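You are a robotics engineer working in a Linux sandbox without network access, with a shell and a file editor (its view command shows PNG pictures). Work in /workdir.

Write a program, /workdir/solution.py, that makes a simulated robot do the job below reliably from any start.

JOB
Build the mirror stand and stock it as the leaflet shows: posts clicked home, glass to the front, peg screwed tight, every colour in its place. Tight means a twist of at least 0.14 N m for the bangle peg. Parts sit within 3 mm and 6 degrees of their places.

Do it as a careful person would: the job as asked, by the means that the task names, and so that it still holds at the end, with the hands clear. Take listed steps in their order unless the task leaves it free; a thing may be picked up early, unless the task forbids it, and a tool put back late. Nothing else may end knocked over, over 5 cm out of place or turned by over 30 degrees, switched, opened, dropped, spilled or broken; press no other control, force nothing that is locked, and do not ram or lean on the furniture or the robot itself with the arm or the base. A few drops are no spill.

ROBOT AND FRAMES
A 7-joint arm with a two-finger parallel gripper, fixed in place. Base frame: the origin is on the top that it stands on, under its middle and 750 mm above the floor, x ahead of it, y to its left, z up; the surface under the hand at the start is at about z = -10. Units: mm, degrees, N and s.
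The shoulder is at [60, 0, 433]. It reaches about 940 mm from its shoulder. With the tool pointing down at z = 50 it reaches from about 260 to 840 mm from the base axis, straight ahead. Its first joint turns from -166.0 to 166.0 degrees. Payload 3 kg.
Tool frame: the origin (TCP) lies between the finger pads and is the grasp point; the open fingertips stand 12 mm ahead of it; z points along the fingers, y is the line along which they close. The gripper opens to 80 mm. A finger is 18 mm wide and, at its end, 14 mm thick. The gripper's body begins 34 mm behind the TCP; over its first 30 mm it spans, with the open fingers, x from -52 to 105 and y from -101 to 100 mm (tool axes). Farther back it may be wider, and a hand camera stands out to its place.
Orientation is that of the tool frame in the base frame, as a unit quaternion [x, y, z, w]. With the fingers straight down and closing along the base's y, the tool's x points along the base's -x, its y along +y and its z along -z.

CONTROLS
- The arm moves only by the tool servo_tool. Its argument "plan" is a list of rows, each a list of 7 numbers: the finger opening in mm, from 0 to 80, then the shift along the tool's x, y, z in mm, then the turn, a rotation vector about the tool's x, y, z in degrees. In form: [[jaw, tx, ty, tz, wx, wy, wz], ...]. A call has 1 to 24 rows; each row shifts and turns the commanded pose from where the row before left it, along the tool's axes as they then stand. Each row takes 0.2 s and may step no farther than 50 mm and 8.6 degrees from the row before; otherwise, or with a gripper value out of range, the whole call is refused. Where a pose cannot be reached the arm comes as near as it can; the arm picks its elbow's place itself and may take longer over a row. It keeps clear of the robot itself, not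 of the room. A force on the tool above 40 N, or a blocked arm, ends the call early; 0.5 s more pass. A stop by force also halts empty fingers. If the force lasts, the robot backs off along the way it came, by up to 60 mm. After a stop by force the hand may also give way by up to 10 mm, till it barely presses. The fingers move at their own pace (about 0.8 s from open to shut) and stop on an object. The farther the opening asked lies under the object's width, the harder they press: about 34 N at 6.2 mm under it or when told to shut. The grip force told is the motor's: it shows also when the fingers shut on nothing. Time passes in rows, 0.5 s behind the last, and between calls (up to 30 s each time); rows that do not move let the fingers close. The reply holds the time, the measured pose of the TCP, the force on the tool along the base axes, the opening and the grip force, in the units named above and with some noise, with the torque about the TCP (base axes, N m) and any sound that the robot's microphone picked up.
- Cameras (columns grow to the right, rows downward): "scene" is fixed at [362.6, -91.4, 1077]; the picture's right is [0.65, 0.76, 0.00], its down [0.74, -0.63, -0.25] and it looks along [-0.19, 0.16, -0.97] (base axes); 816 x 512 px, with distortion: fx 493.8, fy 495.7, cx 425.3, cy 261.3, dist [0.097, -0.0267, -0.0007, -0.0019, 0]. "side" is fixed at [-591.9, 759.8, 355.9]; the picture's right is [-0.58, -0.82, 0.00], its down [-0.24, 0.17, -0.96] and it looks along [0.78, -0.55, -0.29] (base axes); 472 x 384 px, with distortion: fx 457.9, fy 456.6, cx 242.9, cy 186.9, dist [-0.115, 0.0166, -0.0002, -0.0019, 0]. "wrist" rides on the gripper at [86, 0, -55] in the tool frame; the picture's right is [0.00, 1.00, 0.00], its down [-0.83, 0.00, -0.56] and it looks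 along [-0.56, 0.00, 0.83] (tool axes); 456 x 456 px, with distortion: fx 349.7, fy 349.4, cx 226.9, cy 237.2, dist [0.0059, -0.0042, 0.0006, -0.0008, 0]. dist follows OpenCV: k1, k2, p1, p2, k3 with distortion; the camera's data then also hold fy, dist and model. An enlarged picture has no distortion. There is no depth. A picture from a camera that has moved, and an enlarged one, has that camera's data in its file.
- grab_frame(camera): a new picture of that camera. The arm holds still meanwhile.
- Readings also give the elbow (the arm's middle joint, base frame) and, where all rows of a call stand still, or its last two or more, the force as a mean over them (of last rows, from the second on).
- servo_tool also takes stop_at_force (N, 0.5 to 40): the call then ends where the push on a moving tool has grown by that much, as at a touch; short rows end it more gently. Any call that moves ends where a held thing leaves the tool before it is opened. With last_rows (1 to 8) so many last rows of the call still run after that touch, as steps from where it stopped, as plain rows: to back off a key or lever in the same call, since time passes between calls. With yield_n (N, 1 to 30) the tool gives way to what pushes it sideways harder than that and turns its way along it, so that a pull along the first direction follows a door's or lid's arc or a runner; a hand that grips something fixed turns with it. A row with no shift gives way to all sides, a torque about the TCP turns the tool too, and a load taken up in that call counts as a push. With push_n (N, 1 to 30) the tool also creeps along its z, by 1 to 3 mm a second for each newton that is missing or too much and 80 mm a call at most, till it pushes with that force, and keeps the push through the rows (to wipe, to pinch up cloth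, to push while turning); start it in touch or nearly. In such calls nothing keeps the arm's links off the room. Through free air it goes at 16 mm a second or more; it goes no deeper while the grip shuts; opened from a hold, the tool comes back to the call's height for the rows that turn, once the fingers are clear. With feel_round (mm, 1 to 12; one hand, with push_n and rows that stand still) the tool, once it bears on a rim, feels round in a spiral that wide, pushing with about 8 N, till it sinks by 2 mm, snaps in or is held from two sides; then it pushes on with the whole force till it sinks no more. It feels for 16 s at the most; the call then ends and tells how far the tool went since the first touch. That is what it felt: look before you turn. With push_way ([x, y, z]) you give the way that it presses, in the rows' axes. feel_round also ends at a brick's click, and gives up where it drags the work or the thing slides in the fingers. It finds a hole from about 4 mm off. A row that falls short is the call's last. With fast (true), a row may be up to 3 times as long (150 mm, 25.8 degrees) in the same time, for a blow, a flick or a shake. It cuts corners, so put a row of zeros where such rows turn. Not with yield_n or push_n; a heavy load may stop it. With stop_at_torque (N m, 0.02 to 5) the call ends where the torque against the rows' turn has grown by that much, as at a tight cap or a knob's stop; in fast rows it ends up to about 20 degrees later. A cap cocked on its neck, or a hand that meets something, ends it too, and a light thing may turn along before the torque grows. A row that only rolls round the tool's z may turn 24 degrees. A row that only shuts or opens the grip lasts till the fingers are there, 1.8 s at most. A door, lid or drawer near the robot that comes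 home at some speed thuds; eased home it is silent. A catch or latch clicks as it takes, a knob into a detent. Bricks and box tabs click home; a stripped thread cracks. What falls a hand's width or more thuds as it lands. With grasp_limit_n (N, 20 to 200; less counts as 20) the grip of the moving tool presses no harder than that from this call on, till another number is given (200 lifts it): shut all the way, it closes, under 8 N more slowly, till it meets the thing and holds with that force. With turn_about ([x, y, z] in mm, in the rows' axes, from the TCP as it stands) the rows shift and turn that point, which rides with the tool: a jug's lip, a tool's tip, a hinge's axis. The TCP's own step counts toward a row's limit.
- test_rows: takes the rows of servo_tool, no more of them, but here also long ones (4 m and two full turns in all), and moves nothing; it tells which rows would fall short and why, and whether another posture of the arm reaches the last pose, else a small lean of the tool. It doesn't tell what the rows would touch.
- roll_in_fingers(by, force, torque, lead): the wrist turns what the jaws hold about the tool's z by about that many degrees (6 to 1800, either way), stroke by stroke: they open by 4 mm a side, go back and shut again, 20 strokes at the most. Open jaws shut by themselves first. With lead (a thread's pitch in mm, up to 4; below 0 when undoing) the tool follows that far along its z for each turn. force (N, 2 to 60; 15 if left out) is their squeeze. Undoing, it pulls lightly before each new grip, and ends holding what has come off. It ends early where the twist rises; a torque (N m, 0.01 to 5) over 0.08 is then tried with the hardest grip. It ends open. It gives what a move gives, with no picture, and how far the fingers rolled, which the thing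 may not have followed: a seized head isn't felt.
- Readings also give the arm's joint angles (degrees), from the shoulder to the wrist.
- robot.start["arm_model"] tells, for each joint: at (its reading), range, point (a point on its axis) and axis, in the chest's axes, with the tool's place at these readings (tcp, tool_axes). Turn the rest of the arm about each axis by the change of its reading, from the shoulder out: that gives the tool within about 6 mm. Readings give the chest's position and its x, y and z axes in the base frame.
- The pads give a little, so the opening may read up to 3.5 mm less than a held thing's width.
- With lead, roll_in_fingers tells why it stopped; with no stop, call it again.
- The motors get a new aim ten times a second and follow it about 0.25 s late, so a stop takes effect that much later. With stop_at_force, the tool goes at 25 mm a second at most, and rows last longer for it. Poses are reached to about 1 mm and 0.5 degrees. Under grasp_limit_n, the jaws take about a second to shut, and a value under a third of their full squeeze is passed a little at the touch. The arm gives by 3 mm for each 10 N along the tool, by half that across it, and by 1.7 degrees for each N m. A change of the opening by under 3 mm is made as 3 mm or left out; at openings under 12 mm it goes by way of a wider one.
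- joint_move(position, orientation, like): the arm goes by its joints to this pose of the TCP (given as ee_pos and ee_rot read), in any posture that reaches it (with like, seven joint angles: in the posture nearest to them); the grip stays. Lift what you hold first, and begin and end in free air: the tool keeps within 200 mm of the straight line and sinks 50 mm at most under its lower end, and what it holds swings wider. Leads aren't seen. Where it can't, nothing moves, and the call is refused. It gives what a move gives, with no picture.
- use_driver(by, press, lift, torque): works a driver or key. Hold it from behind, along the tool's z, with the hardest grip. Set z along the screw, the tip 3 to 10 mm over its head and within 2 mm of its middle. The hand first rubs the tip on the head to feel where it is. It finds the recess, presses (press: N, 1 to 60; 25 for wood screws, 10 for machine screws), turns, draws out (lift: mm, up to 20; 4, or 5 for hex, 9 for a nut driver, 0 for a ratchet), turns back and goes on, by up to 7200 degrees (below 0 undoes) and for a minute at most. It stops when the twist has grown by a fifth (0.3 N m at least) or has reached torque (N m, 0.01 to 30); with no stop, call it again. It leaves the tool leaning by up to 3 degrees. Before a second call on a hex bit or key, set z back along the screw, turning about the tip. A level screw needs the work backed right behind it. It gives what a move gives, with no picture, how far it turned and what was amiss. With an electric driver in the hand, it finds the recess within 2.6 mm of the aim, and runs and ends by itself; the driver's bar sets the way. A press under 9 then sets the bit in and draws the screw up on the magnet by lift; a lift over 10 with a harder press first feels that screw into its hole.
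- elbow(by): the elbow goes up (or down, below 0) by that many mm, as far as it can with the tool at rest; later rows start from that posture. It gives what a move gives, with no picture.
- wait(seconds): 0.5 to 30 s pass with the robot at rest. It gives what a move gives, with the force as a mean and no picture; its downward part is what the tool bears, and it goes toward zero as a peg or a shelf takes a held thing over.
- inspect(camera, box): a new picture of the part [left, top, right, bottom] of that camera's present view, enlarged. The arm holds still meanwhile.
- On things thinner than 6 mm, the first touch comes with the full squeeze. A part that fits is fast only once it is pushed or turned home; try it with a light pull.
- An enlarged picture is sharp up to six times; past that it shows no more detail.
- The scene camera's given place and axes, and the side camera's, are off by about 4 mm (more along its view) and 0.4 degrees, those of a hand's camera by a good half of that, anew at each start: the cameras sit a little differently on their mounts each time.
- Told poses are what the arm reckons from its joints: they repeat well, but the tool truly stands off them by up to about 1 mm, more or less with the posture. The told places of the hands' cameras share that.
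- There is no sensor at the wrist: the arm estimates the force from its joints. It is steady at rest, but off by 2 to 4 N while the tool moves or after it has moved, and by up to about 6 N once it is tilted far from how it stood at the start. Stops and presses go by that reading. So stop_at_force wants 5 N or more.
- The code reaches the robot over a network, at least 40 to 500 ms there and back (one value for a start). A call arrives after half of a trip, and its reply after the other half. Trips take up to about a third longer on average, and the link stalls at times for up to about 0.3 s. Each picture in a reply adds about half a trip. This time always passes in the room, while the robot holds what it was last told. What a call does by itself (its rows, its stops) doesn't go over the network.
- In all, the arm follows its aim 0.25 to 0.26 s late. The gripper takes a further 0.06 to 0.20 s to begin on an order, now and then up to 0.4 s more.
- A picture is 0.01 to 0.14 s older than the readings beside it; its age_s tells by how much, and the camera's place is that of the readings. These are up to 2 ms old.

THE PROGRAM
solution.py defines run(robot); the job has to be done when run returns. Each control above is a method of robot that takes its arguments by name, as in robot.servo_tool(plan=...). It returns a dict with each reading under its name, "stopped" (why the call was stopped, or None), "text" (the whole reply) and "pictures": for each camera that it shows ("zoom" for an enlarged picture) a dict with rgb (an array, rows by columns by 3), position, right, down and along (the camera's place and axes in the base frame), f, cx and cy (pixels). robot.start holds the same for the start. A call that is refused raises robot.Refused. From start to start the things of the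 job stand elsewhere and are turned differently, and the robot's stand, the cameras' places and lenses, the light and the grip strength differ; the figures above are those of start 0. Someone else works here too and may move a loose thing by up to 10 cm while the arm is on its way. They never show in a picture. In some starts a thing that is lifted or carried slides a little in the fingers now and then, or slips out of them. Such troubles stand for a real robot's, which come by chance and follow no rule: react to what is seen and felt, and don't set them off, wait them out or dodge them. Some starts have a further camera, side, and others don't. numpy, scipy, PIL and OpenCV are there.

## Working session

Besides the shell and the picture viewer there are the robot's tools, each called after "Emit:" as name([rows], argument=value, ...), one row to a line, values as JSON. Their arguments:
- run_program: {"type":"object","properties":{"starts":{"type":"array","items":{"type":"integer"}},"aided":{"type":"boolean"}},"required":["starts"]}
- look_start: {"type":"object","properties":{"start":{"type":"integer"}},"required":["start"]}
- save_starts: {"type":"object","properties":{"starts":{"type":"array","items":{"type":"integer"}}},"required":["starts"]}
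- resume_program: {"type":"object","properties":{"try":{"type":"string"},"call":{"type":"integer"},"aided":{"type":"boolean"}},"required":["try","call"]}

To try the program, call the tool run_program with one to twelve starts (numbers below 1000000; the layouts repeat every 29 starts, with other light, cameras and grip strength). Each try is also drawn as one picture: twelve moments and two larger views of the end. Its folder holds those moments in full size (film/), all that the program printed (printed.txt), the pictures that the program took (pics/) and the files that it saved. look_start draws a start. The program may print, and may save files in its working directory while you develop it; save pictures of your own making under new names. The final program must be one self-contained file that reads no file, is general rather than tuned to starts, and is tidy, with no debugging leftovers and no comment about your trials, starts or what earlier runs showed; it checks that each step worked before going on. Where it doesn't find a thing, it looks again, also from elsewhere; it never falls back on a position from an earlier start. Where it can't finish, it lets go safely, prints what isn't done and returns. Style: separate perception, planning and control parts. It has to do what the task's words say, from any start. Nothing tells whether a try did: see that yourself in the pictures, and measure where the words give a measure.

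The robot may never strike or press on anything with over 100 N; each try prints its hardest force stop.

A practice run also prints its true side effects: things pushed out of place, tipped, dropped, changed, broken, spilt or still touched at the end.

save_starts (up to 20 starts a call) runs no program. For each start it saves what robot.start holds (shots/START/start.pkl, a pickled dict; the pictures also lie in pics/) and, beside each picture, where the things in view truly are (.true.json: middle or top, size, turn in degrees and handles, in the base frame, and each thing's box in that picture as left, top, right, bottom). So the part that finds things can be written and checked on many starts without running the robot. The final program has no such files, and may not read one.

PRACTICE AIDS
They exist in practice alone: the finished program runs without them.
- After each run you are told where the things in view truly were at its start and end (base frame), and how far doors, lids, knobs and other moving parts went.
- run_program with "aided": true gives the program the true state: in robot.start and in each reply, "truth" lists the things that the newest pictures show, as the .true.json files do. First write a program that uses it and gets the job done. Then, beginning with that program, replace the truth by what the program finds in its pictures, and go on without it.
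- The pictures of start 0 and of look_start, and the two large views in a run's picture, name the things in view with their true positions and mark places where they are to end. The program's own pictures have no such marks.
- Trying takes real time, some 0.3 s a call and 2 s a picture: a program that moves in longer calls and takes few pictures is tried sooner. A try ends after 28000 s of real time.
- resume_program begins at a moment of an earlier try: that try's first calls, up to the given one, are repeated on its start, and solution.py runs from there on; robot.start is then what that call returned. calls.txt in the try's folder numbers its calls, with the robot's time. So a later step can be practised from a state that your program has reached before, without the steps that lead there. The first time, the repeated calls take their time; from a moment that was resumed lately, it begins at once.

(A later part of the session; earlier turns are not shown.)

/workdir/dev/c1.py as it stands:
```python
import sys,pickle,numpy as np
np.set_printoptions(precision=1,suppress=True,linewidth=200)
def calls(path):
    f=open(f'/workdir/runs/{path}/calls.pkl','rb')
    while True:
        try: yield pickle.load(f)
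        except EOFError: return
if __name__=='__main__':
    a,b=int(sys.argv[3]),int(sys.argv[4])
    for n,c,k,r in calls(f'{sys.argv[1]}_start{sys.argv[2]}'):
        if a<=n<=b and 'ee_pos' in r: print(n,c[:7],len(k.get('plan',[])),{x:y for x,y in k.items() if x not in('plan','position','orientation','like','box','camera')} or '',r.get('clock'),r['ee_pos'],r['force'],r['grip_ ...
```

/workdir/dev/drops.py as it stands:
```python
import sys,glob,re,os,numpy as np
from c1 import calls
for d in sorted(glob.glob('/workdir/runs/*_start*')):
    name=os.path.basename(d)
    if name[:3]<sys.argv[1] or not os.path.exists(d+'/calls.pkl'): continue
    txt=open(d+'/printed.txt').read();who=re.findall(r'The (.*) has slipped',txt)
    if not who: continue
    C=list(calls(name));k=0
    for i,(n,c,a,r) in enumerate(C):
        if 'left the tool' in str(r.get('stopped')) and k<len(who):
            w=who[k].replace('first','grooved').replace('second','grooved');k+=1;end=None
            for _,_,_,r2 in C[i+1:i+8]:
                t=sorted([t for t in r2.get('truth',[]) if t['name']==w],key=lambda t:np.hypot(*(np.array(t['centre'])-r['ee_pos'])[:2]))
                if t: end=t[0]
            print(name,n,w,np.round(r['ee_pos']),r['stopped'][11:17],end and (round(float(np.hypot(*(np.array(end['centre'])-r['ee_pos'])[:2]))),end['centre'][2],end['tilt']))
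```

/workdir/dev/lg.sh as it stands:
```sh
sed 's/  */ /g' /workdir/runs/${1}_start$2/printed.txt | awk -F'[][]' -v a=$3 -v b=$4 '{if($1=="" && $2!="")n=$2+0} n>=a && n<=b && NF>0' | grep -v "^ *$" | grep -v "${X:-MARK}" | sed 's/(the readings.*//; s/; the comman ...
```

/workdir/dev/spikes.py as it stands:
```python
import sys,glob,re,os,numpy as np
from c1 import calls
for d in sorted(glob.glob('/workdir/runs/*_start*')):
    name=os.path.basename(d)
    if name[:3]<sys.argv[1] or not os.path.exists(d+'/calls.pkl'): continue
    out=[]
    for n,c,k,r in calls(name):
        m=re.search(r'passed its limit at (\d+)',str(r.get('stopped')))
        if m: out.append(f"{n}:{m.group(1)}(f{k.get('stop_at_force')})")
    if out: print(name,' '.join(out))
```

```bash
cd /workdir/dev; cat > ev2.sh <<'EOF'
r=$1; shift
for s in "$@"; do echo "--- $s"; grep -h "Setback\|slipped\|Stopping\|hidden\|off the path\|TRUE MOVE\|TRUE SLIDE\|== slide\|above 40\|CRASH${G:+\|$G}" ../runs/${r}_start$s/printed.txt | grep -v "has shifted" | sed 's/  */ /g; s/\.0\([],]\)/\1/g' | cut -c1-${W:-120} | head -${N:-14}; done
EOF
N=60 G="== " W=110 bash ev2.sh 049 205 | tail -48; python3 drops.py 049; python3 spikes.py 049
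```

```text
--- 205
[115] == first post 0.08 0.06 lean 0.0 [ 0. 0. 125.] h 0.0 [ 56.73 17.75 -0.34 157.63 0. 4.57 -24.59] [ -18.21
[148] == second post 0.08 0.06 lean 0.0 [ 0. 0. 125.] h 0.0 [ 59.86 21.77 -0.26 148.02 0. 10.06 -20.7 ] [ 11.0
[177] == mirror 0.09 0.09 lean 0.0 [ 15. -0. 105.] h 0.0 [ 43.58 24.44 -0.67 149.71 0. 5.82 -37.34] [ -5.95 16
[211] == top rail 0.18 0.1 lean 0.0 [-25. 0. 9.] h 0.0 [ 67. 41.19 -1.82 147.66 -17.79 -8.61 -177.23] [ -7.58 
[243] == bangle peg 1.6 1.56 lean 90.0 [-2.9 0.78 26. ] h 0.0 [ 37.52 37.58 10.16 151.12 0. 5.43 24.59] [ 43.2
[276] == bangle peg 1.57 1.56 lean 90.0 [-3. 0. 26.] h 0.0 [ 41.35 39.68 -0.01 153.04 0. -12.71 58.18] [ 49.31
[300] == bangle peg 1.58 2.5 lean 90.0 [-3. 0. 26.] h 1.0 [ 49.16 40.2 0.24 145.41 0. -5.52 -134.05] [ 51.81 4
[323] == bangle peg 3.01 1.19 lean 40.0 [-1.36 1.36 32.3 ] h 1.0 [ 48.36 39.68 -9.81 151.54 -140.03 54.71 -3.7
[352] == bangle peg 0.07 1.67 lean 0.0 [ 0. 0. 33.] h 0.0 [ 49.19 38.23 0.03 146.18 0. -4.43 -75.77] [-29.45 3
[431] == lipstick rack 0.93 0.96 lean 0.0 [ 0. 0. 25.] h 0.0 [-71.03 39.85 9.17 151.18 29.03 -12.16 88.45] [ 6
[473] == brush holder 0.89 0.89 lean 7.0 [ 0. 0.37 46.98] h 0.0 [-84.47 39.22 10.75 138.12 0. 1.25 -75.46] [ 1
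[485] TRUE MOVE black powder brush [408, -245, 12] [411, -218, 6] 85 tcp [214.6, -435.4, 65.4]
[515] == red lipstick 0.2 0.6 lean 7.0 [-0. -0.37 52.98] h 0.0 [-69.84 34.11 6.42 144.02 0. 8.07 30.45] [ 45.8
[562] == pink lipstick 0.78 3.6 lean 0.0 [ 0. 0. 71.] h 17.0 [ -53.41 28.57 0.02 160.52 0. -9.04 -142.17] [ 27
[583] TRUE SLIDE pink lipstick [ 0.53 -0.19 3.09]
[594] == orange lipstick 0.78 3.59 lean 0.0 [ 0. 0. 71.] h 17.0 [ -61.71 35.96 -0.06 133.2 0. 10.77 -123.06] [
[635] == purple lipstick 0.78 3.6 lean 0.0 [ 0. 0. 71.] h 17.0 [ -59.41 29.16 0.06 156.08 0. -5.22 -160.94] [ 
[660] == yellow nail polish 1.06 2.1 lean 45.0 [-0. -2.12 59.12] h 2.0 [ -65.01 44.7 3.63 115.55 21.4 61.86 -1
[696] == teal nail polish 0.07 0.78 lean 0.0 [ 0. 0. 55.] h 0.0 [-45.74 33.25 0.03 151.24 0. -4.51 -40.77] [ -
[712] off the path [-41.7 19.8 8.4 164.3 19.6 -10.4 -57.8]
[714] off the path [-39.9 16.3 10.2 165.6 18.5 -10.7 -58. ]
[740] == bangle 0.2 1.77 lean 0.0 [ 0. 0. 15.] h 12.0 [ -53.92 47.25 -0.03 123. 0. 9.79 -173.92] [-31.43 36.18
[746] == bangle 0.28 1.71 lean 0.0 [ 0. 0. 18.] h 10.0 [-53.73 46.93 0.03 122.86 0. 10.16 -98.69] [-31.42 35.9
[772] == black powder brush 3.08 1.85 lean 90.0 [ -5.8 -1.55 111. ] h 0.0 [-48.91 45.33 12.28 127.65 13.75 16.
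Setback: the black powder brush is not where it was
[787] == black powder brush 4.02 1.85 lean 90.0 [ -6. 0. 111.] h 0.0 [-42.18 45.8 1.98 130.82 -59.51 -1.65 25.
[801] TRUE SLIDE black powder brush [ 0.82 2.73 -0.11]
[890] TRUE SLIDE black powder brush [ 0.39 0.73 -2.49]
Setback: the black powder brush does not go into its place
[929] == white blusher brush 0.94 1.08 lean 45.0 [ 1.5 1.5 82.12] h 0.0 [ -48.04 47.77 1.33 102.44 0. 74.36 -1
[956] == black powder brush 3.21 4.57 lean 90.0 [ -5.8 1.55 111. ] h 10.0 [-41.14 45.52 0.62 131.66 -59.17 -2.
Setback: the black powder brush cannot be put there as it is held
[1064] TRUE SLIDE black powder brush [-0.41 2.29 4.74]
[1088] == black powder brush 3.25 4.57 lean 90.0 [ -4.24 4.24 111. ] h 10.0 [-42.08 45.46 1.16 131.63 -59.47 -
[1140] TRUE SLIDE black powder brush [ 1.28 -14.31 2.28]
[1158] TRUE SLIDE black powder brush [-3.34 -2.53 0.37]
[1169] TRUE SLIDE black powder brush [-4.25 0.25 1.76]
Setback: the black powder brush cannot be put there as it is held
Setback: there is no way to move the black powder brush
Setback: there is no way to move the black powder brush
Stopping: the black powder brush is not to be found
049_start206 419 orange lipstick [442.  11. 197.] row 11 (28, 39.0, 0)
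049_start208 635 teal nail polish [ 143. -258.  113.] row 8: (71, 6.0, 90)
049_start208 672 bangle [ 178. -331.   95.] row 22 (13, 7.0, 16)
049_start210 689 orange lipstick [385. 147. 104.] row 2: (2, 51.0, 0)
049_start218 383 red lipstick [ 238. -440.  131.] row 4: (3, 33.0, 0)
049_start216 200:40(f20)
```

```bash
cd /workdir/dev; N=12 bash ev2.sh 049 206 207 208 209 210 211 213 214 215 216 218
```

```text
--- 206
Setback: the arm was stopped on its way
The orange lipstick has slipped out of the hand.
[498] off the path [ 87.3 12.3 -26.1 165.7 137.7 4.5 -117.6]
--- 207
[232] TRUE SLIDE bangle peg [ 0.54 0.85 -2.6 ]
[235] TRUE SLIDE bangle peg [1.24 0.02 2.9 ]
[308] TRUE SLIDE lipstick rack [-0.51 -0.19 3.2 ]
[690] == slide [ 315.72 -348.67 4.24] [-30. 0. 0.]
--- 208
[113] TRUE MOVE bangle peg [447, 91, 18] [448, 95, 17] 90 tcp [476.9, 152.5, 122.2]
[212] TRUE MOVE bangle peg [447, 95, 18] [503, 96, 18] 90 tcp [498, 83.3, 59.3]
[213] TRUE MOVE bangle peg [503, 96, 18] [534, 93, 18] 90 tcp [497.8, 83.3, 59.4]
Setback: the bangle peg is not where it was
[390] TRUE SLIDE lipstick rack [0.16 0.93 4.5 ]
Setback: the arm was stopped on its way
The teal nail polish has slipped out of the hand.
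[672] TRUE SLIDE bangle [ 3.07 -12.61 79.17]
Setback: the arm was stopped on its way
The bangle has slipped out of the hand.
--- 209
[296] TRUE SLIDE brush holder [0.69 0.01 3.32]
--- 210
[200] == slide [ 4.71 416.31 -0.38] [99.59 83.56 0. ]
[210] TRUE MOVE top rail [-56, 211, 6] [-32, 235, 6] 4 tcp [-11.3, 479.9, 18.5]
[210] TRUE MOVE bangle peg [53, 363, 25] [80, 386, 25] 0 tcp [-11.3, 479.9, 18.5]
[211] TRUE MOVE top rail [-32, 235, 6] [-7, 259, 6] 4 tcp [15.5, 504.1, 18.6]
[211] TRUE MOVE bangle peg [80, 386, 25] [107, 410, 25] 0 tcp [15.5, 504.1, 18.6]
[212] TRUE MOVE top rail [-7, 259, 6] [19, 283, 6] 4 tcp [43.2, 528, 18.8]
[212] TRUE MOVE bangle peg [107, 410, 25] [135, 435, 25] 0 tcp [43.2, 528, 18.8]
[213] TRUE MOVE top rail [19, 283, 6] [33, 296, 6] 4 tcp [58.2, 541.1, 19]
[213] TRUE MOVE bangle peg [135, 435, 25] [149, 448, 25] 0 tcp [58.2, 541.1, 19]
[227] == slide [-57.48 211.69 -0.72] [-20.39 22.01 0. ]
[237] TRUE MOVE top rail [33, 296, 6] [23, 308, 6] 4 tcp [13.4, 273.6, 9]
[327] TRUE SLIDE bangle peg [-2.21 0.42 1.6 ]
--- 211
--- 213
--- 214
[248] TRUE SLIDE bangle peg [ 2.25 -1.58 1.13]
[254] TRUE SLIDE bangle peg [-2.33 0.55 -1.92]
[296] TRUE SLIDE bangle peg [ 2.89 -0.18 1.21]
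--- 215
[274] TRUE SLIDE bangle peg [ 2.09 -0.51 1.59]
--- 216
[183] == slide [269.02 -4.55 -1.69] [ 27.78 157.57 0. ]
[200] TRUE MOVE top rail [181, -13, 13] [184, 3, 13] 0 tcp [268.4, 10.5, 17.5]
[200] TRUE MOVE bangle peg [271, -75, 25] [274, -60, 25] 0 tcp [268.4, 10.5, 17.5]
[201] TRUE MOVE top rail [184, 3, 13] [190, 37, 13] 0 tcp [274.7, 45.4, 17.3]
[201] TRUE MOVE bangle peg [274, -60, 25] [281, -25, 25] 0 tcp [274.7, 45.4, 17.3]
[202] TRUE MOVE top rail [190, 37, 13] [196, 73, 13] 0 tcp [280.5, 80.5, 17.4]
[202] TRUE MOVE bangle peg [281, -25, 25] [286, 10, 25] 0 tcp [280.5, 80.5, 17.4]
[203] TRUE MOVE top rail [196, 73, 13] [202, 108, 13] 0 tcp [287.5, 115.9, 17.2]
[203] TRUE MOVE bangle peg [286, 10, 25] [293, 46, 25] 0 tcp [287.5, 115.9, 17.2]
[204] TRUE MOVE top rail [202, 108, 13] [209, 143, 13] 0 tcp [293.5, 151, 17.4]
[204] TRUE MOVE bangle peg [293, 46, 25] [299, 81, 25] 0 tcp [293.5, 151, 17.4]
[379] TRUE MOVE brush holder [58, -708, 15] [14, -687, 15] 0 tcp [66.6, -717, 96.9]
--- 218
[207] TRUE SLIDE top rail [ 1.5 -1.75 1.9 ]
[237] TRUE SLIDE bangle peg [-0.74 -2.51 -0.12]
[272] TRUE SLIDE bangle peg [ 1.51 1.84 -1.2 ]
[383] TRUE SLIDE red lipstick [ 1.08 -3.44 80.69]
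Setback: the arm was stopped on its way
The red lipstick has slipped out of the hand.
[450] TRUE SLIDE pink lipstick [-1.28 1.13 4.4 ]
```

```bash
cd /workdir/dev; W=150 bash lg.sh 049 205 787 822; echo ...; W=150 bash lg.sh 049 205 823 1200 | grep -v "sink\|above\|relocate\|refused\|board \|tray shift" | head -50
```

```text
[787] tray shift False 0.0
[787] tray shift 0 0.78
[787] relocate white blusher brush 0.62 0.23 1.57
[787] spot black powder brush 0.67 [ 411. -218.3 5.88 0.99 -0.12 0.09]
[787] == black powder brush 4.02 1.85 lean 90.0 [ -6. 0. 111.] h 0.0 [-42.18 45.8 1.98 130.82 -59.51 -1.65 25.69] [ 36.98 52.03 6.98 115.6 -34.14 103.
[791] check black powder brush 0.66 0.77 [ 0.04 -0.08 -0.15] [0.01 0.11 0.43]
[797] at grasp False [ 0.73 -0.43 -0.3 ] [ 0.14 -0.12 -0.23]
[798] grip 30.4 30 32.7 [ 2.03 -2.06 0.91]
[799] carry True 0
[801] TRUE SLIDE black powder brush [ 0.82 2.73 -0.11]
[804] board 0.79 [-0.96 2.84 0. ] 0.16
[805] held 0.54 [0.86 0.06 0.5 ] [-0.01 -0.22 0.26]
[808] above [-0.11 0.31 44.55] [-0.27 -0.18 -0.04] [ 2.9 -0.8 -0.1]
[809] sink True [ 0.27 1.13 41.65] [ 2.6 -0.5 1.6]
[810] sink True [ 0.47 1.33 41.65] [ 2.6 -0.1 1.4]
[813] above [ 0.29 -1.18 44.25] [-0.25 -0.07 0.07] [ 2.4 -0.5 0.7]
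[814] sink True [ 0.27 -0.27 41.35] [2.6 0.4 2.4]
[815] sink True [ 0.07 -0.17 41.35] [ 2.7 -0.3 2.1]
[818] above [-0.43 1.04 44.05] [0.05 0.07 0.12] [ 3.2 -0.6 1.2]
[819] sink True [ 0.47 1.14 41.55] [ 2.3 -0.3 1.8]
[820] sink True [ 0.77 1.44 41.65] [ 2.7 -0.1 2.4]
...
[841] carry True 0
[845] held 0.52 [ 0.19 0.03 -0.09] [ 0. -0.07 0.33]
[890] TRUE SLIDE black powder brush [ 0.39 0.73 -2.49]
Setback: the black powder brush does not go into its place
[902] carry True 0
[907] held 0.48 [-3.31 -0.59 1.45] [-18.03 -3.67 1.94]
[907] carry True 0
[910] held 0.63 [-0.1 -0.28 0.28] [0.05 0.29 0.25]
[915] pressed [ 0.85 0.48 -2.72] [ 1.6 -0.9 -0.5] 
[918] check black powder brush 0.72 0.82 [-6.3 1.42 -0.16] [ 0.02 0.16 -1.15]
[929] == white blusher brush 0.94 1.08 lean 45.0 [ 1.5 1.5 82.12] h 0.0 [ -48.04 47.77 1.33 102.44 0. 74.36 -179.38] [ 24.57 28.01 11.28 147.83 -40.92
[933] check white blusher brush 0.75 0.79 [-0.41 -0.01 -0.26] [-0.21 0.19 -2.74]
[939] at grasp False [-0.13 0.62 0.19] [-0.09 0.02 -0.29]
[940] grip 14.3 13 32.8 [ 2.59 -0.7 -1.92]
[941] carry True 0
[946] held 0.78 [-0.45 -0.14 -0.17] [ 0.52 -0.6 -0.51]
[952] pressed [ 0.75 0.55 -0.88] [ 1.4 -0.9 0.8] 
[956] check white blusher brush 0.76 0.74 [-0.27 0.09 -1.28] [ 0.2 -0.22 0.08]
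[956] placed white blusher brush True 1.38 0.3
[956] == black powder brush 3.21 4.57 lean 90.0 [ -5.8 1.55 111. ] h 10.0 [-41.14 45.52 0.62 131.66 -59.17 -2.47 26.2 ] [ 26.13 53.97 5.76 107.06 -15.
[962] check black powder brush 0.65 0.81 [ 0.88 0.23 -0.21] [ 0.02 0.14 -0.24]
[968] at grasp False [-0.21 0.4 0.22] [ 0.08 -0.2 -0.23]
[969] grip 30.1 30 32.2 [ 0.95 -1.59 -2.07]
[970] carry True 0
[975] carry True 0
[978] carry True 0
[981] carry True 0
[985] held 0.8 [ 0.69 0.09 -0.37] [-0.02 -1.11 0.15]
[985] carry True 0
[985] carry True 0
[1000] by joints [ 25.26 45.91 6.83 112.12 -15.53 111.74 -181.2 ] [ 22.7 46.5 9.1 111.7 -16.4 112.4 -180. ]
[1002] carry True 0
[1005] carry True 0
[1009] carry True 0
[1013] held 0.76 [ 0.17 -0.08 0. ] [ 0.02 0.12 -0.04]
[1013] carry True 0
[1018] carry True 0
[1021] carry True 0
[1025] carry True 0
[1029] held 0.76 [ 0.07 -0.06 -0.02] [0.01 0.04 0.03]
[1029] carry True 0
[1029] carry True 0
[1048] by joints [ 25.19 46.06 6.81 111.86 -15.48 112.01 -181.19] [ 22.8 46.7 9.2 111.6 -16.3 112.7 -179.9]
[1050] carry True 0
[1053] carry True 0
[1057] carry True 0
[1061] held 0.76 [0.05 0.01 0.01] [-0. -0.1 0.01]
Setback: the black powder brush cannot be put there as it is held
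[1062] carry True 0
[1064] TRUE SLIDE black powder brush [-0.41 2.29 4.74]
```

View /workdir/runs/049_start205/film.png

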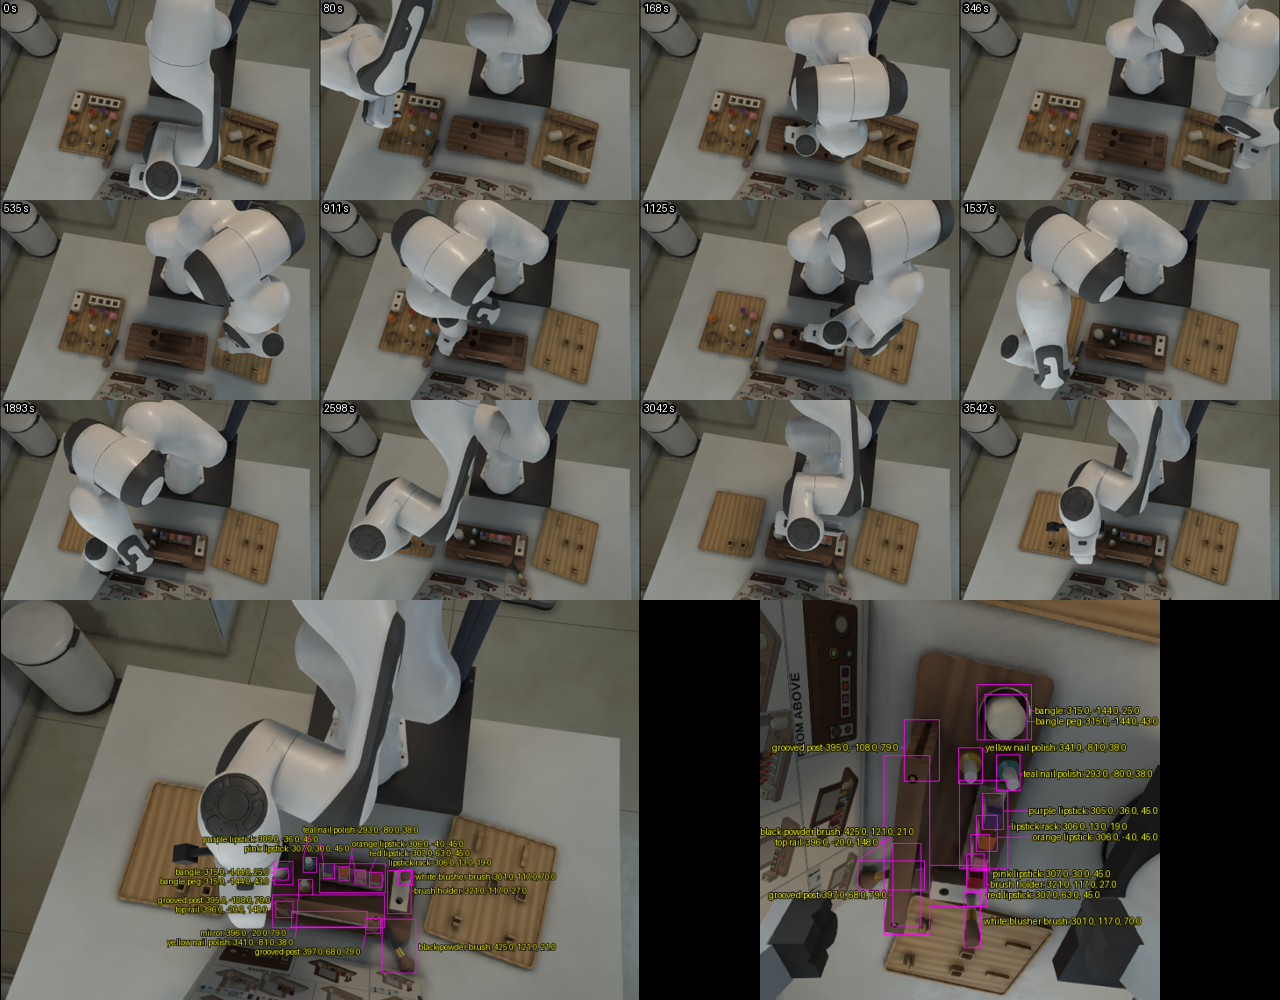

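```bash
cd /workdir/dev; wc -l parts/*.py; cat parts/64_hand.py
```

```text
   274 parts/10_geom.py
   518 parts/20_kit.py
   417 parts/30_view.py
    49 parts/32_layout.py
   153 parts/34_finder.py
   124 parts/50_plan.py
   454 parts/52_plan2.py
   197 parts/54_slide.py
   158 parts/60_control.py
   229 parts/62_eyes.py
   297 parts/64_hand.py
   115 parts/70_job.py
  2985 total


TIGHT, SCREW_TWIST = 0.14, 0.33  # N m
PUSH, SCREW_GRIP = 12.0, 26.0  # N
RING = np.array([pose(yaw=a)[:3, 0] for a in (0, 180, 60, 240, 120, 300)])
PROBES = (np.vstack([(0, 0, 0), 1.3 * RING]),  # level offsets at which a seat is tried; x runs along the pads
          np.vstack([(0, 0, 0), 2.6 * RING[:2], 4.4 * RING[:2], 2.6 * RING[2:], 6.2 * RING[:2]]))


class Fitter:
    """Takes parts and fits them into their seats."""

    def __init__(self, arm, world, scout):
        self.arm, self.world, self.scout = arm, world, scout
        self.part = self.grasp = None  # the part in the hand and how it is held
        self.origin = None  # the seat that it was taken from

    def hold(self, part, grasp):
        self.part, self.grasp = part, grasp
        self.scout.load = Boxes() if part is None else part.kind.shape.boxes.at(inv(grasp.T))

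    def travel_to(self, tool, station):
        self.scout.target = station.tool
        q = solve_joints(tool[None], station.q, 40)[0]
        if np.isnan(q).any():
            q = postures(tool, self.world.obstacles())[0][0]
        if np.isnan(q).any():
            raise Setback("the arm does not reach there")
        self.scout.travel(q, [blend(tool, station.tool, t) for t in (0.33, 0.67, 1)])

    def has_dropped(self):
        """Whether the part has left the fingers; it then counts as lost below the hand."""
        if self.part is None or self.arm.width > min(self.grasp.width - 3, 6):
            return False
        print(f"The {self.part.name} has slipped out of the hand.")
        self.part.last_place = self.arm.tool[:3, 3]
        self.hold(None, None)
        self.arm.set_jaw(14)
        return True

    def check_grip(self):
        if self.has_dropped():
            raise Moved("the hand is empty")

    def reach_in(self, goal):
        """Brings the empty fingers to a pose, trying to either side where they land on a rim; tells whether they got there."""
        arm, back = self.arm, unit((self.arm.tool - goal)[:3, 3])
        arm.move(shifted(goal, 24 * back), step=5, stop_at_force=9)
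        for aside in (0, 0, 0.9, -0.9, 1.8, -1.8):
            away = max(apart(arm.tool, goal)[0], 16)
            for distance in (away + 7, away + 4.5, away + 2):
                arm.move(shifted(goal @ pose(aside), distance * back))
            blocked = arm.move(goal @ pose(aside), step=3, stop_at_force=9) and apart(arm.tool, goal)[0] > 2 + abs(aside)
            log('at grasp', blocked, (inv(goal) @ arm.tool)[:3, 3], rotvec(inv(goal) @ arm.tool))
            if not blocked:
                return True
        return False

    def pick(self, part, take):
        arm = self.arm
        self.travel_to(take.clear, take)
        arm.set_jaw(take.opening)
        planned = part.T
        if not self.scout.check(part):
            self.world.mishaps.append(take.tool)
            raise Moved(f"the {part.name} is not where it was")
        goal = part.kind.aligned(part.T, planned) @ take.grasp.T
        if max(np.divide(apart(goal, planned @ take.grasp.T), (3, 4))) > 1:
            raise Moved(f"the {part.name} has shifted")
        if apart(arm.tool, take.clear)[0] > 10:
            self.travel_to(take.clear, take)
            arm.set_jaw(take.opening)
        arm.move(shifted(goal, take.clear[:3, 3] - take.tool[:3, 3]))
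        blocked = not self.reach_in(goal)
        if not blocked:
            arm.set_jaw(0)
            log('grip', arm.width, take.grasp.width, arm.reading['grip_force'], arm.force)
        if blocked or not -4.5 < arm.width - take.grasp.width < 3:
            arm.set_jaw(take.opening)
            arm.move(take.clear, step=12)
            part.lose()
            raise Setback(f"the fingers did not get hold of the {part.name}")
        miss = inv(goal) @ arm.tool  # the closing fingers put right what is missed across them
        self.hold(part, Grasp(take.grasp.T @ twist([miss[0, 3], 0, miss[2, 3], 0, rotvec(miss)[1], 0]), take.grasp.width))
        self.origin, part.T, part.taken = present_seat(self.world, part, part.T), None, True
        arm.nudge((self.origin.entry + HOVER) * UP, step=10)
        self.check_grip()

    def look_at_held(self):
        """Takes the hold on the part from a look at it; tells whether it is still a firm one."""
        kind, held = self.part.kind, inv(self.grasp.T)
        view = self.arm.look(kind.shape.boxes.at(self.arm.tool @ held).corners(), 14)
        held, score = fit_in_hand(view, kind, held)
        log('held', score, (held @ self.grasp.T)[:3, 3], rotvec(held @ self.grasp.T))
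        keep('held', view=view, name=self.part.name, T=held, T0=inv(self.grasp.T))
        swing = norm(rotvec(held @ self.grasp.T))
        if score > 0.3:
            self.hold(self.part, Grasp(inv(held), self.grasp.width))
        return score <= 0.3 or swing < 25

    def bring(self, give, seat):
        """Carries the held part over a seat and looks at both; gives the station and the tool's goal as they then are."""
        world, part = self.world, self.part
        for _ in range(4):
            self.travel_to(raised(give.tool, seat.entry + HOVER - give.height), give)
            self.check_grip()
            if seat.final:
                self.scout.track_board(part)
                seat = world.seat(part)
            if not self.look_at_held() and seat.final:
                break
            goal = part.kind.aligned(seat.T, give.tool @ inv(self.grasp.T)) @ self.grasp.T
            if max(np.divide(apart(raised(goal, seat.entry + HOVER), self.arm.tool), (4, 2.5))) < 1:
                return give, goal
            give = plan_release(world, part, self.grasp, seat)
            if give is None:
                break
        raise Setback(f"the {part.name} cannot be put there as it is held")

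    def sink(self, goal, height, step):
        """Pushes down toward a height over the goal for as long as the part gives; tells how high it ends."""
        before, above = np.inf, (self.arm.tool - goal)[2, 3]
        while above > height + 1 and above < before - 0.5:
            self.check_grip()
            stopped = self.arm.nudge((height - above) * UP, step=step, stop_at_force=PUSH)
            before, above = above, (self.arm.tool - goal)[2, 3]
            log('sink', stopped, self.arm.tool[:3, 3] - goal[:3, 3], self.arm.force)
        return above

    def insert(self, goal, seat, height, offsets):
        """Brings the held part into its seat, trying round the aim where it lands on the rim; tells whether it went in."""
        arm, foot = self.arm, inv(self.grasp.T)[:3, 3]
        for offset in apply(pose(yaw=yaw_of(goal, 1) - 90), offsets):
            past = pose(yaw=-0.8 * np.sign(yaw_of(inv(goal) @ arm.tool)))  # the wrist stops short of small turns
            if arm.move(raised(goal, seat.entry + 8) @ past, stop_at_force=PUSH + 3):
                break
            arm.move(raised(goal, seat.entry + 6))
            lean = (goal - arm.tool)[:3, :3] @ foot * (1, 1, 0)
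            arm.move(shifted(goal, offset + lean + (seat.entry + 3) * UP))
            log('above', arm.tool[:3, 3] - goal[:3, 3] - lean, rotvec(arm.tool @ inv(goal)), arm.force)
            inside = max(height, seat.entry - 7)
            if (self.sink(goal, inside, 1.3) < max(inside + 1.5, seat.entry - 4)
                    and self.sink(goal, max(height, min(inside, 3)), 2.5) < max(height + 2.5, seat.entry - 13, 9)):
                return True
        arm.move(raised(goal, seat.entry + HOVER))
        return False

    def press(self, force):
        self.arm.nudge(-UP * (7 + 0.35 * force), step=0.8, stop_at_force=max(5.0, force - max(0, self.arm.force[2] - 2)))

    def put(self, give, seat):
        arm, part = self.arm, self.part
        for offsets in PROBES:
            give, goal = self.bring(give, seat)
            arm.sounds = ""
            if self.insert(goal, seat, give.height, offsets):
                break
        else:
            raise Setback(f"the {part.name} does not go into its place")
        if not give.height:
            self.press(seat.press)
            if part.kind is POST and seat.final and not arm.sounds:
                self.press(seat.press + 6)
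            log('pressed', arm.tool[:3, 3] - goal[:3, 3], arm.force, arm.sounds)
        self.check_grip()
        fast = self.screw() if seat.threaded else part.kind is not POST or bool(arm.sounds)
        arm.set_jaw(give.opening, grasp_limit_n=200)
        part.T = goal @ inv(self.grasp.T)
        self.hold(None, None)
        arm.nudge(give.clear[:3, 3] - give.tool[:3, 3], step=12)
        if seat.final:
            self.confirm(part, fast)
        else:
            self.scout.check(part)

    def confirm(self, part, fast):
        """Looks whether a part sits in its place; it is done if it has also been made fast."""
        self.scout.track_board(part)
        seat = self.world.seat(part)
        part.T = seat.T
        if not self.scout.check(part, None if part.kind is BANGLE else seat):
            raise Setback(f"the {part.name} is not in its place")
        off, angle = part.kind.misfit(part.T, seat.T)
        part.placed = fast and (seat.threaded or (off < (2.3 if part.kind is BANGLE else 3) and angle < 4))
        log('placed', part.name, part.placed, off, angle)
        if part.placed:
            part.T = seat.T

    def press_home(self, part):
        """Presses on a part that has entered its seat; it is done if its top is then where it belongs."""
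        arm, seat = self.arm, self.world.seat(part)
        station = plan_press(self.world, apply(part.T, (0, 0, part.kind.height)))
        if station is not None:
            self.travel_to(station.clear, station)
            arm.set_jaw(0)
            arm.move(raised(station.tool, 3), step=4, stop_at_force=PUSH)
            home = raised(station.tool, (seat.T - part.T)[2, 3] - TIPTOE)
            self.sink(home, 1, 1.0)
            self.press(seat.press)
            log('pressed home', (arm.tool - home)[2, 3])
            if abs(arm.tool - home)[2, 3] < 2.4:
                part.T, part.placed = seat.T, True
            arm.move(station.clear, step=12)

    def screw_home(self, part):
        """Takes hold of the peg where it stands on its stud and screws it tight."""
        arm, seat = self.arm, self.world.seat(part)
        station = min(giving_stations(self.world, part, seat, part.kind.grasps), key=lambda s: s.cost, default=None)
        if station is not None:
            self.travel_to(station.clear, station)
            arm.set_jaw(56)
            arm.move(raised(station.tool, 2), step=4, stop_at_force=PUSH)
            arm.set_jaw(0)
            fast = self.screw()
            arm.set_jaw(56, grasp_limit_n=200)
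            arm.nudge(UP * BACK, step=12)
            self.confirm(part, fast)

    def shove(self, by):
        """Moves the hand on stroke by stroke, for as long as what it pushes gives way."""
        arm, start, way = self.arm, self.arm.tool, unit(by)
        for _ in range(3 + int(norm(by) / 24)):
            left = norm(by) - (arm.tool - start)[:3, 3] @ way
            if left < 1.5 or norm(arm.force) > 30:
                return
            arm.nudge(min(left, 36) * way, step=1.6, stop_at_force=20)

    def heave(self, by):
        """Pushes a heavy thing in short strokes that rise, so that the fingers do not wedge it against the table."""
        arm, start, way = self.arm, self.arm.tool, unit(by)
        up = start[:3, 2] / start[2, 2]
        for _ in range(2 + int(norm(by) / 4)):
            arm.nudge(11 * way + 7 * up, step=1.4, stop_at_force=20)
            gone = (arm.tool - start)[:3, 3]
            if (gone - gone[2] * up) @ way > norm(by) - 3:
                return
            arm.nudge(-7 * way)
            arm.nudge(1.5 * way - (gone[2] + 0.5) * up, step=2.5, stop_at_force=9)

    def slide(self, slide):
        """Slides a thing along and looks where it is then; gives the shift that it made."""
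        arm, station, before = self.arm, slide.station, slide.T[:3, 3].copy()
        self.travel_to(station.clear, station)
        arm.set_jaw(station.opening)
        if self.reach_in(station.tool):
            arm.set_jaw(station.opening if slide.play.any() else 0)
            (self.heave if slide.T is self.world.board else self.shove)(slide.play + slide.by)
            log('slid', (arm.tool - station.tool)[:3, 3], slide.by, slide.play, arm.force, arm.width)
            self.world.slide(slide.T, slide.motion(norm((arm.tool - station.tool)[:3, 3] - slide.play) / norm(slide.by)))
            arm.set_jaw(station.opening)
            arm.nudge(-0.7 * slide.play)
        else:
            self.world.mishaps.append(station.tool)
        arm.nudge(station.clear[:3, 3] - station.tool[:3, 3], step=12)
        if slide.T is self.world.board:
            self.scout.find_board()
        else:
            self.scout.review(self.scout.look_over(slide.T[:3, 3]))
        return slide.T[:3, 3] - before

    def set_down(self):
        """Gets the hand empty: the part goes back to where it was, or to another free place."""
        world, part = self.world, self.part
        for seat in [self.origin] + resting_places(world, part, self.origin.T):
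            give = plan_release(world, part, self.grasp, seat)
            try:
                if give is not None:
                    self.put(give, seat)
            except Setback as setback:
                print("Setback:", setback)
            if self.part is None:
                return
        self.arm.nudge(UP * (world.table - self.arm.tool[2, 3]), step=3, stop_at_force=8)
        self.arm.set_jaw(np.clip(self.arm.width + 7, 14, 80), grasp_limit_n=200)
        self.hold(None, None)
        self.arm.nudge(UP * BACK, step=12)

    def screw(self):
        """Turns the peg stroke by stroke; tells whether the twist, as it falls away when the fingers open, got enough."""
        arm = self.arm
        start, turned = arm.tool, 0.0
        low, high = roll_range(start, arm.joints, self.world.obstacles())
        log('range', low, high)
        while turned < 360 * (STUD_TURNS + 3) and high > low:
            begin = yaw_of(inv(start) @ arm.tool)
            end = start @ pose(z=STUD_PITCH * min((turned + high - begin) / 360, STUD_TURNS), yaw=high)
            if arm.move(end, stop_at_torque=SCREW_TWIST, grasp_limit_n=SCREW_GRIP):
                arm.move(arm.tool @ pose(yaw=1.5))
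            turned += yaw_of(inv(start) @ arm.tool) - begin
            twisting = arm.reading["torque"][2]
            arm.set_jaw(52)
            log('stroke', turned, twisting, twisting - arm.reading["torque"][2], arm.tool[:3, 3] - start[:3, 3])
            if twisting - arm.reading["torque"][2] > 1.5 * TIGHT:
                return True
            arm.move(end @ pose(yaw=low - high))
            arm.set_jaw(0)
        return False
```

```bash
cd /workdir/dev; bash lg.sh 049 205 956 1200 | cut -c1-220 | head -120
```

```text
[956] check white blusher brush 0.76 0.74 [-0.27 0.09 -1.28] [ 0.2 -0.22 0.08]
[956] placed white blusher brush True 1.38 0.3
[956] == black powder brush 3.21 4.57 lean 90.0 [ -5.8 1.55 111. ] h 10.0 [-41.14 45.52 0.62 131.66 -59.17 -2.47 26.2 ] [ 26.13 53.97 5.76 107.06 -15.73 109.64 -180.59]
[962] check black powder brush 0.65 0.81 [ 0.88 0.23 -0.21] [ 0.02 0.14 -0.24]
[968] at grasp False [-0.21 0.4 0.22] [ 0.08 -0.2 -0.23]
[969] grip 30.1 30 32.2 [ 0.95 -1.59 -2.07]
[970] carry True 0
[975] board 0.0 [ 0. -0. 0.] 0.0
[975] carry True 0
[978] carry True 0
[981] carry True 0
[984] board again 0.69 [-0.22 0.26 -0. ] 0.05
[985] held 0.8 [ 0.69 0.09 -0.37] [-0.02 -1.11 0.15]
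[985] carry True 0
[985] carry True 0
[1000] by joints [ 25.26 45.91 6.83 112.12 -15.53 111.74 -181.2 ] [ 22.7 46.5 9.1 111.7 -16.4 112.4 -180. ]
[1002] board 0.0 [ 0. -0. 0.] 0.0
[1002] carry True 0
[1005] carry True 0
[1009] carry True 0
[1012] board again 0.71 [ 0.13 0.17 -0. ] -0.14
[1013] held 0.76 [ 0.17 -0.08 0. ] [ 0.02 0.12 -0.04]
[1013] carry True 0
[1018] board 0.0 [0. 0. 0.] 0.0
[1018] carry True 0
[1021] carry True 0
[1025] carry True 0
[1028] board again 0.71 [ 0.08 0.01 -0. ] -0.04
[1029] held 0.76 [ 0.07 -0.06 -0.02] [0.01 0.04 0.03]
[1029] carry True 0
[1029] carry True 0
[1048] by joints [ 25.19 46.06 6.81 111.86 -15.48 112.01 -181.19] [ 22.8 46.7 9.2 111.6 -16.3 112.7 -179.9]
[1050] board 0.0 [0. 0. 0.] 0.0
[1050] carry True 0
[1053] carry True 0
[1057] carry True 0
[1060] board again 0.71 [-0.06 -0. -0. ] 0.01
[1061] held 0.76 [0.05 0.01 0.01] [-0. -0.1 0.01]
Setback: the black powder brush cannot be put there as it is held
[1062] carry True 0
[1064] TRUE SLIDE black powder brush [-0.41 2.29 4.74]
[1066] held 0.66 [-0.43 -0.97 0.97] [-14.18 -6.83 2.23]
[1066] carry True 0
[1069] held 0.84 [-0.08 -0.21 -0.12] [ 0.02 -0.1 0.23]
[1072] above [-0.2 0.06 3.33] [-0.09 0.4 0.36] [ 0.6 -1.2 -0.3]
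[1073] sink False [-0.1 0.67 -0.27] [ 0.7 -1.7 -1.3]
[1074] pressed [-0.2 0.37 -0.97] [ 0.1 -1.5 -1.5] 
[1077] check black powder brush 0.77 0.84 [-2.96 -2.88 -0.21] [0.02 0.12 0.39]
[1088] relocate mirror 0.62 0.37 0.06
[1088] relocate top rail 0.82 0.85 0.07
[1088] relocate red lipstick 0.68 0.79 1.15
[1088] relocate pink lipstick 0.68 0.17 0.94
[1088] relocate orange lipstick 0.68 0.74 0.97
[1088] relocate purple lipstick 0.72 0.89 1.39
[1088] relocate teal nail polish 0.6 0.61 0.65
[1088] relocate yellow nail polish 0.58 0.31 0.47
[1088] relocate bangle 0.72 0.62 0.09
[1088] relocate white blusher brush 0.65 1.07 0.16
[1088] == black powder brush 3.25 4.57 lean 90.0 [ -4.24 4.24 111. ] h 10.0 [-42.08 45.46 1.16 131.63 -59.47 -1.87 25.78] [ 26.15 53.99 5.77 107.01 -15.72 109.67 -180.59]
[1092] by joints [-52.86 34.99 11.73 138.98 -55.77 4.98 19.67] [-50.8 34.5 10.3 139.6 -52.2 4.1 17. ]
[1095] check black powder brush 0.72 0.82 [ 0.49 1.22 -0.11] [ 0.01 0.1 -0.59]
[1101] at grasp False [-0.33 0.3 0.92] [ 0.07 -0.08 0.02]
[1102] grip 30.1 30 33.7 [ 2.25 -1.24 -0.47]
[1103] carry True 0
[1103] carry True 0
[1120] by joints [ 25.81 46.7 6.31 111.28 -15.4 112.61 -181.31] [ 22.7 47.1 9.4 111.1 -16.7 113.2 -179.3]
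[1122] board 0.0 [ 0. -0. 0.] 0.0
[1122] carry True 0
[1125] carry True 0
[1129] carry True 0
[1132] board again 0.69 [-0.14 0.06 -0. ] -0.05
[1133] held 0.8 [ 0. -0.08 0.17] [ 0.01 -1.13 -0.34]
[1133] carry True 0
[1138] board 0.0 [ 0. -0. 0.] 0.0
[1138] carry True 0
[1140] TRUE SLIDE black powder brush [ 1.28 -14.31 2.28]
[1141] carry True 0
[1145] carry True 0
[1148] board again 0.62 [ 0.05 -0.12 -0. ] 0.03
[1149] held 0.43 [0.12 0.43 2.28] [-0.1 -0.53 0.02]
[1149] carry True 0
[1149] carry True 0
[1158] TRUE SLIDE black powder brush [-3.34 -2.53 0.37]
[1165] by joints [ 24.62 45.83 7.46 111.89 -15.64 111.53 -180.44] [ 24. 45.8 8.2 111.9 -15.9 111.6 -180. ]
[1167] board 0.0 [ 0. -0. 0.] 0.0
[1167] carry True 0
[1169] TRUE SLIDE black powder brush [-4.25 0.25 1.76]
[1170] carry True 0
[1174] carry True 0
[1177] board again 0.64 [-0.07 0.26 -0. ] -0.05
[1178] held 0.51 [-32.22 -0.06 15.05] [-0. 33.32 -0.04]
Setback: the black powder brush cannot be put there as it is held
[1185] by joints [-28.72 -33.63 62.88 164.88 35.21 43.24 100.01] [-28.2 -32.9 62.1 164.9 34.2 42.8 100.9]
[1193] relocate top rail 0.77 0.9 0.09
[1193] relocate red lipstick 0.73 0.77 0.21
[1193] relocate pink lipstick 0.7 0.59 1.42
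[1193] relocate orange lipstick 0.65 0.73 0.37
[1193] relocate purple lipstick 0.64 0.96 0.69
[1193] relocate teal nail polish 0.6 0.67 0.51
[1193] relocate yellow nail polish 0.55 0.92 1.33
[1193] relocate bangle 0.71 0.76 0.09
[1193] relocate white blusher brush 0.68 1.22 1.12
```

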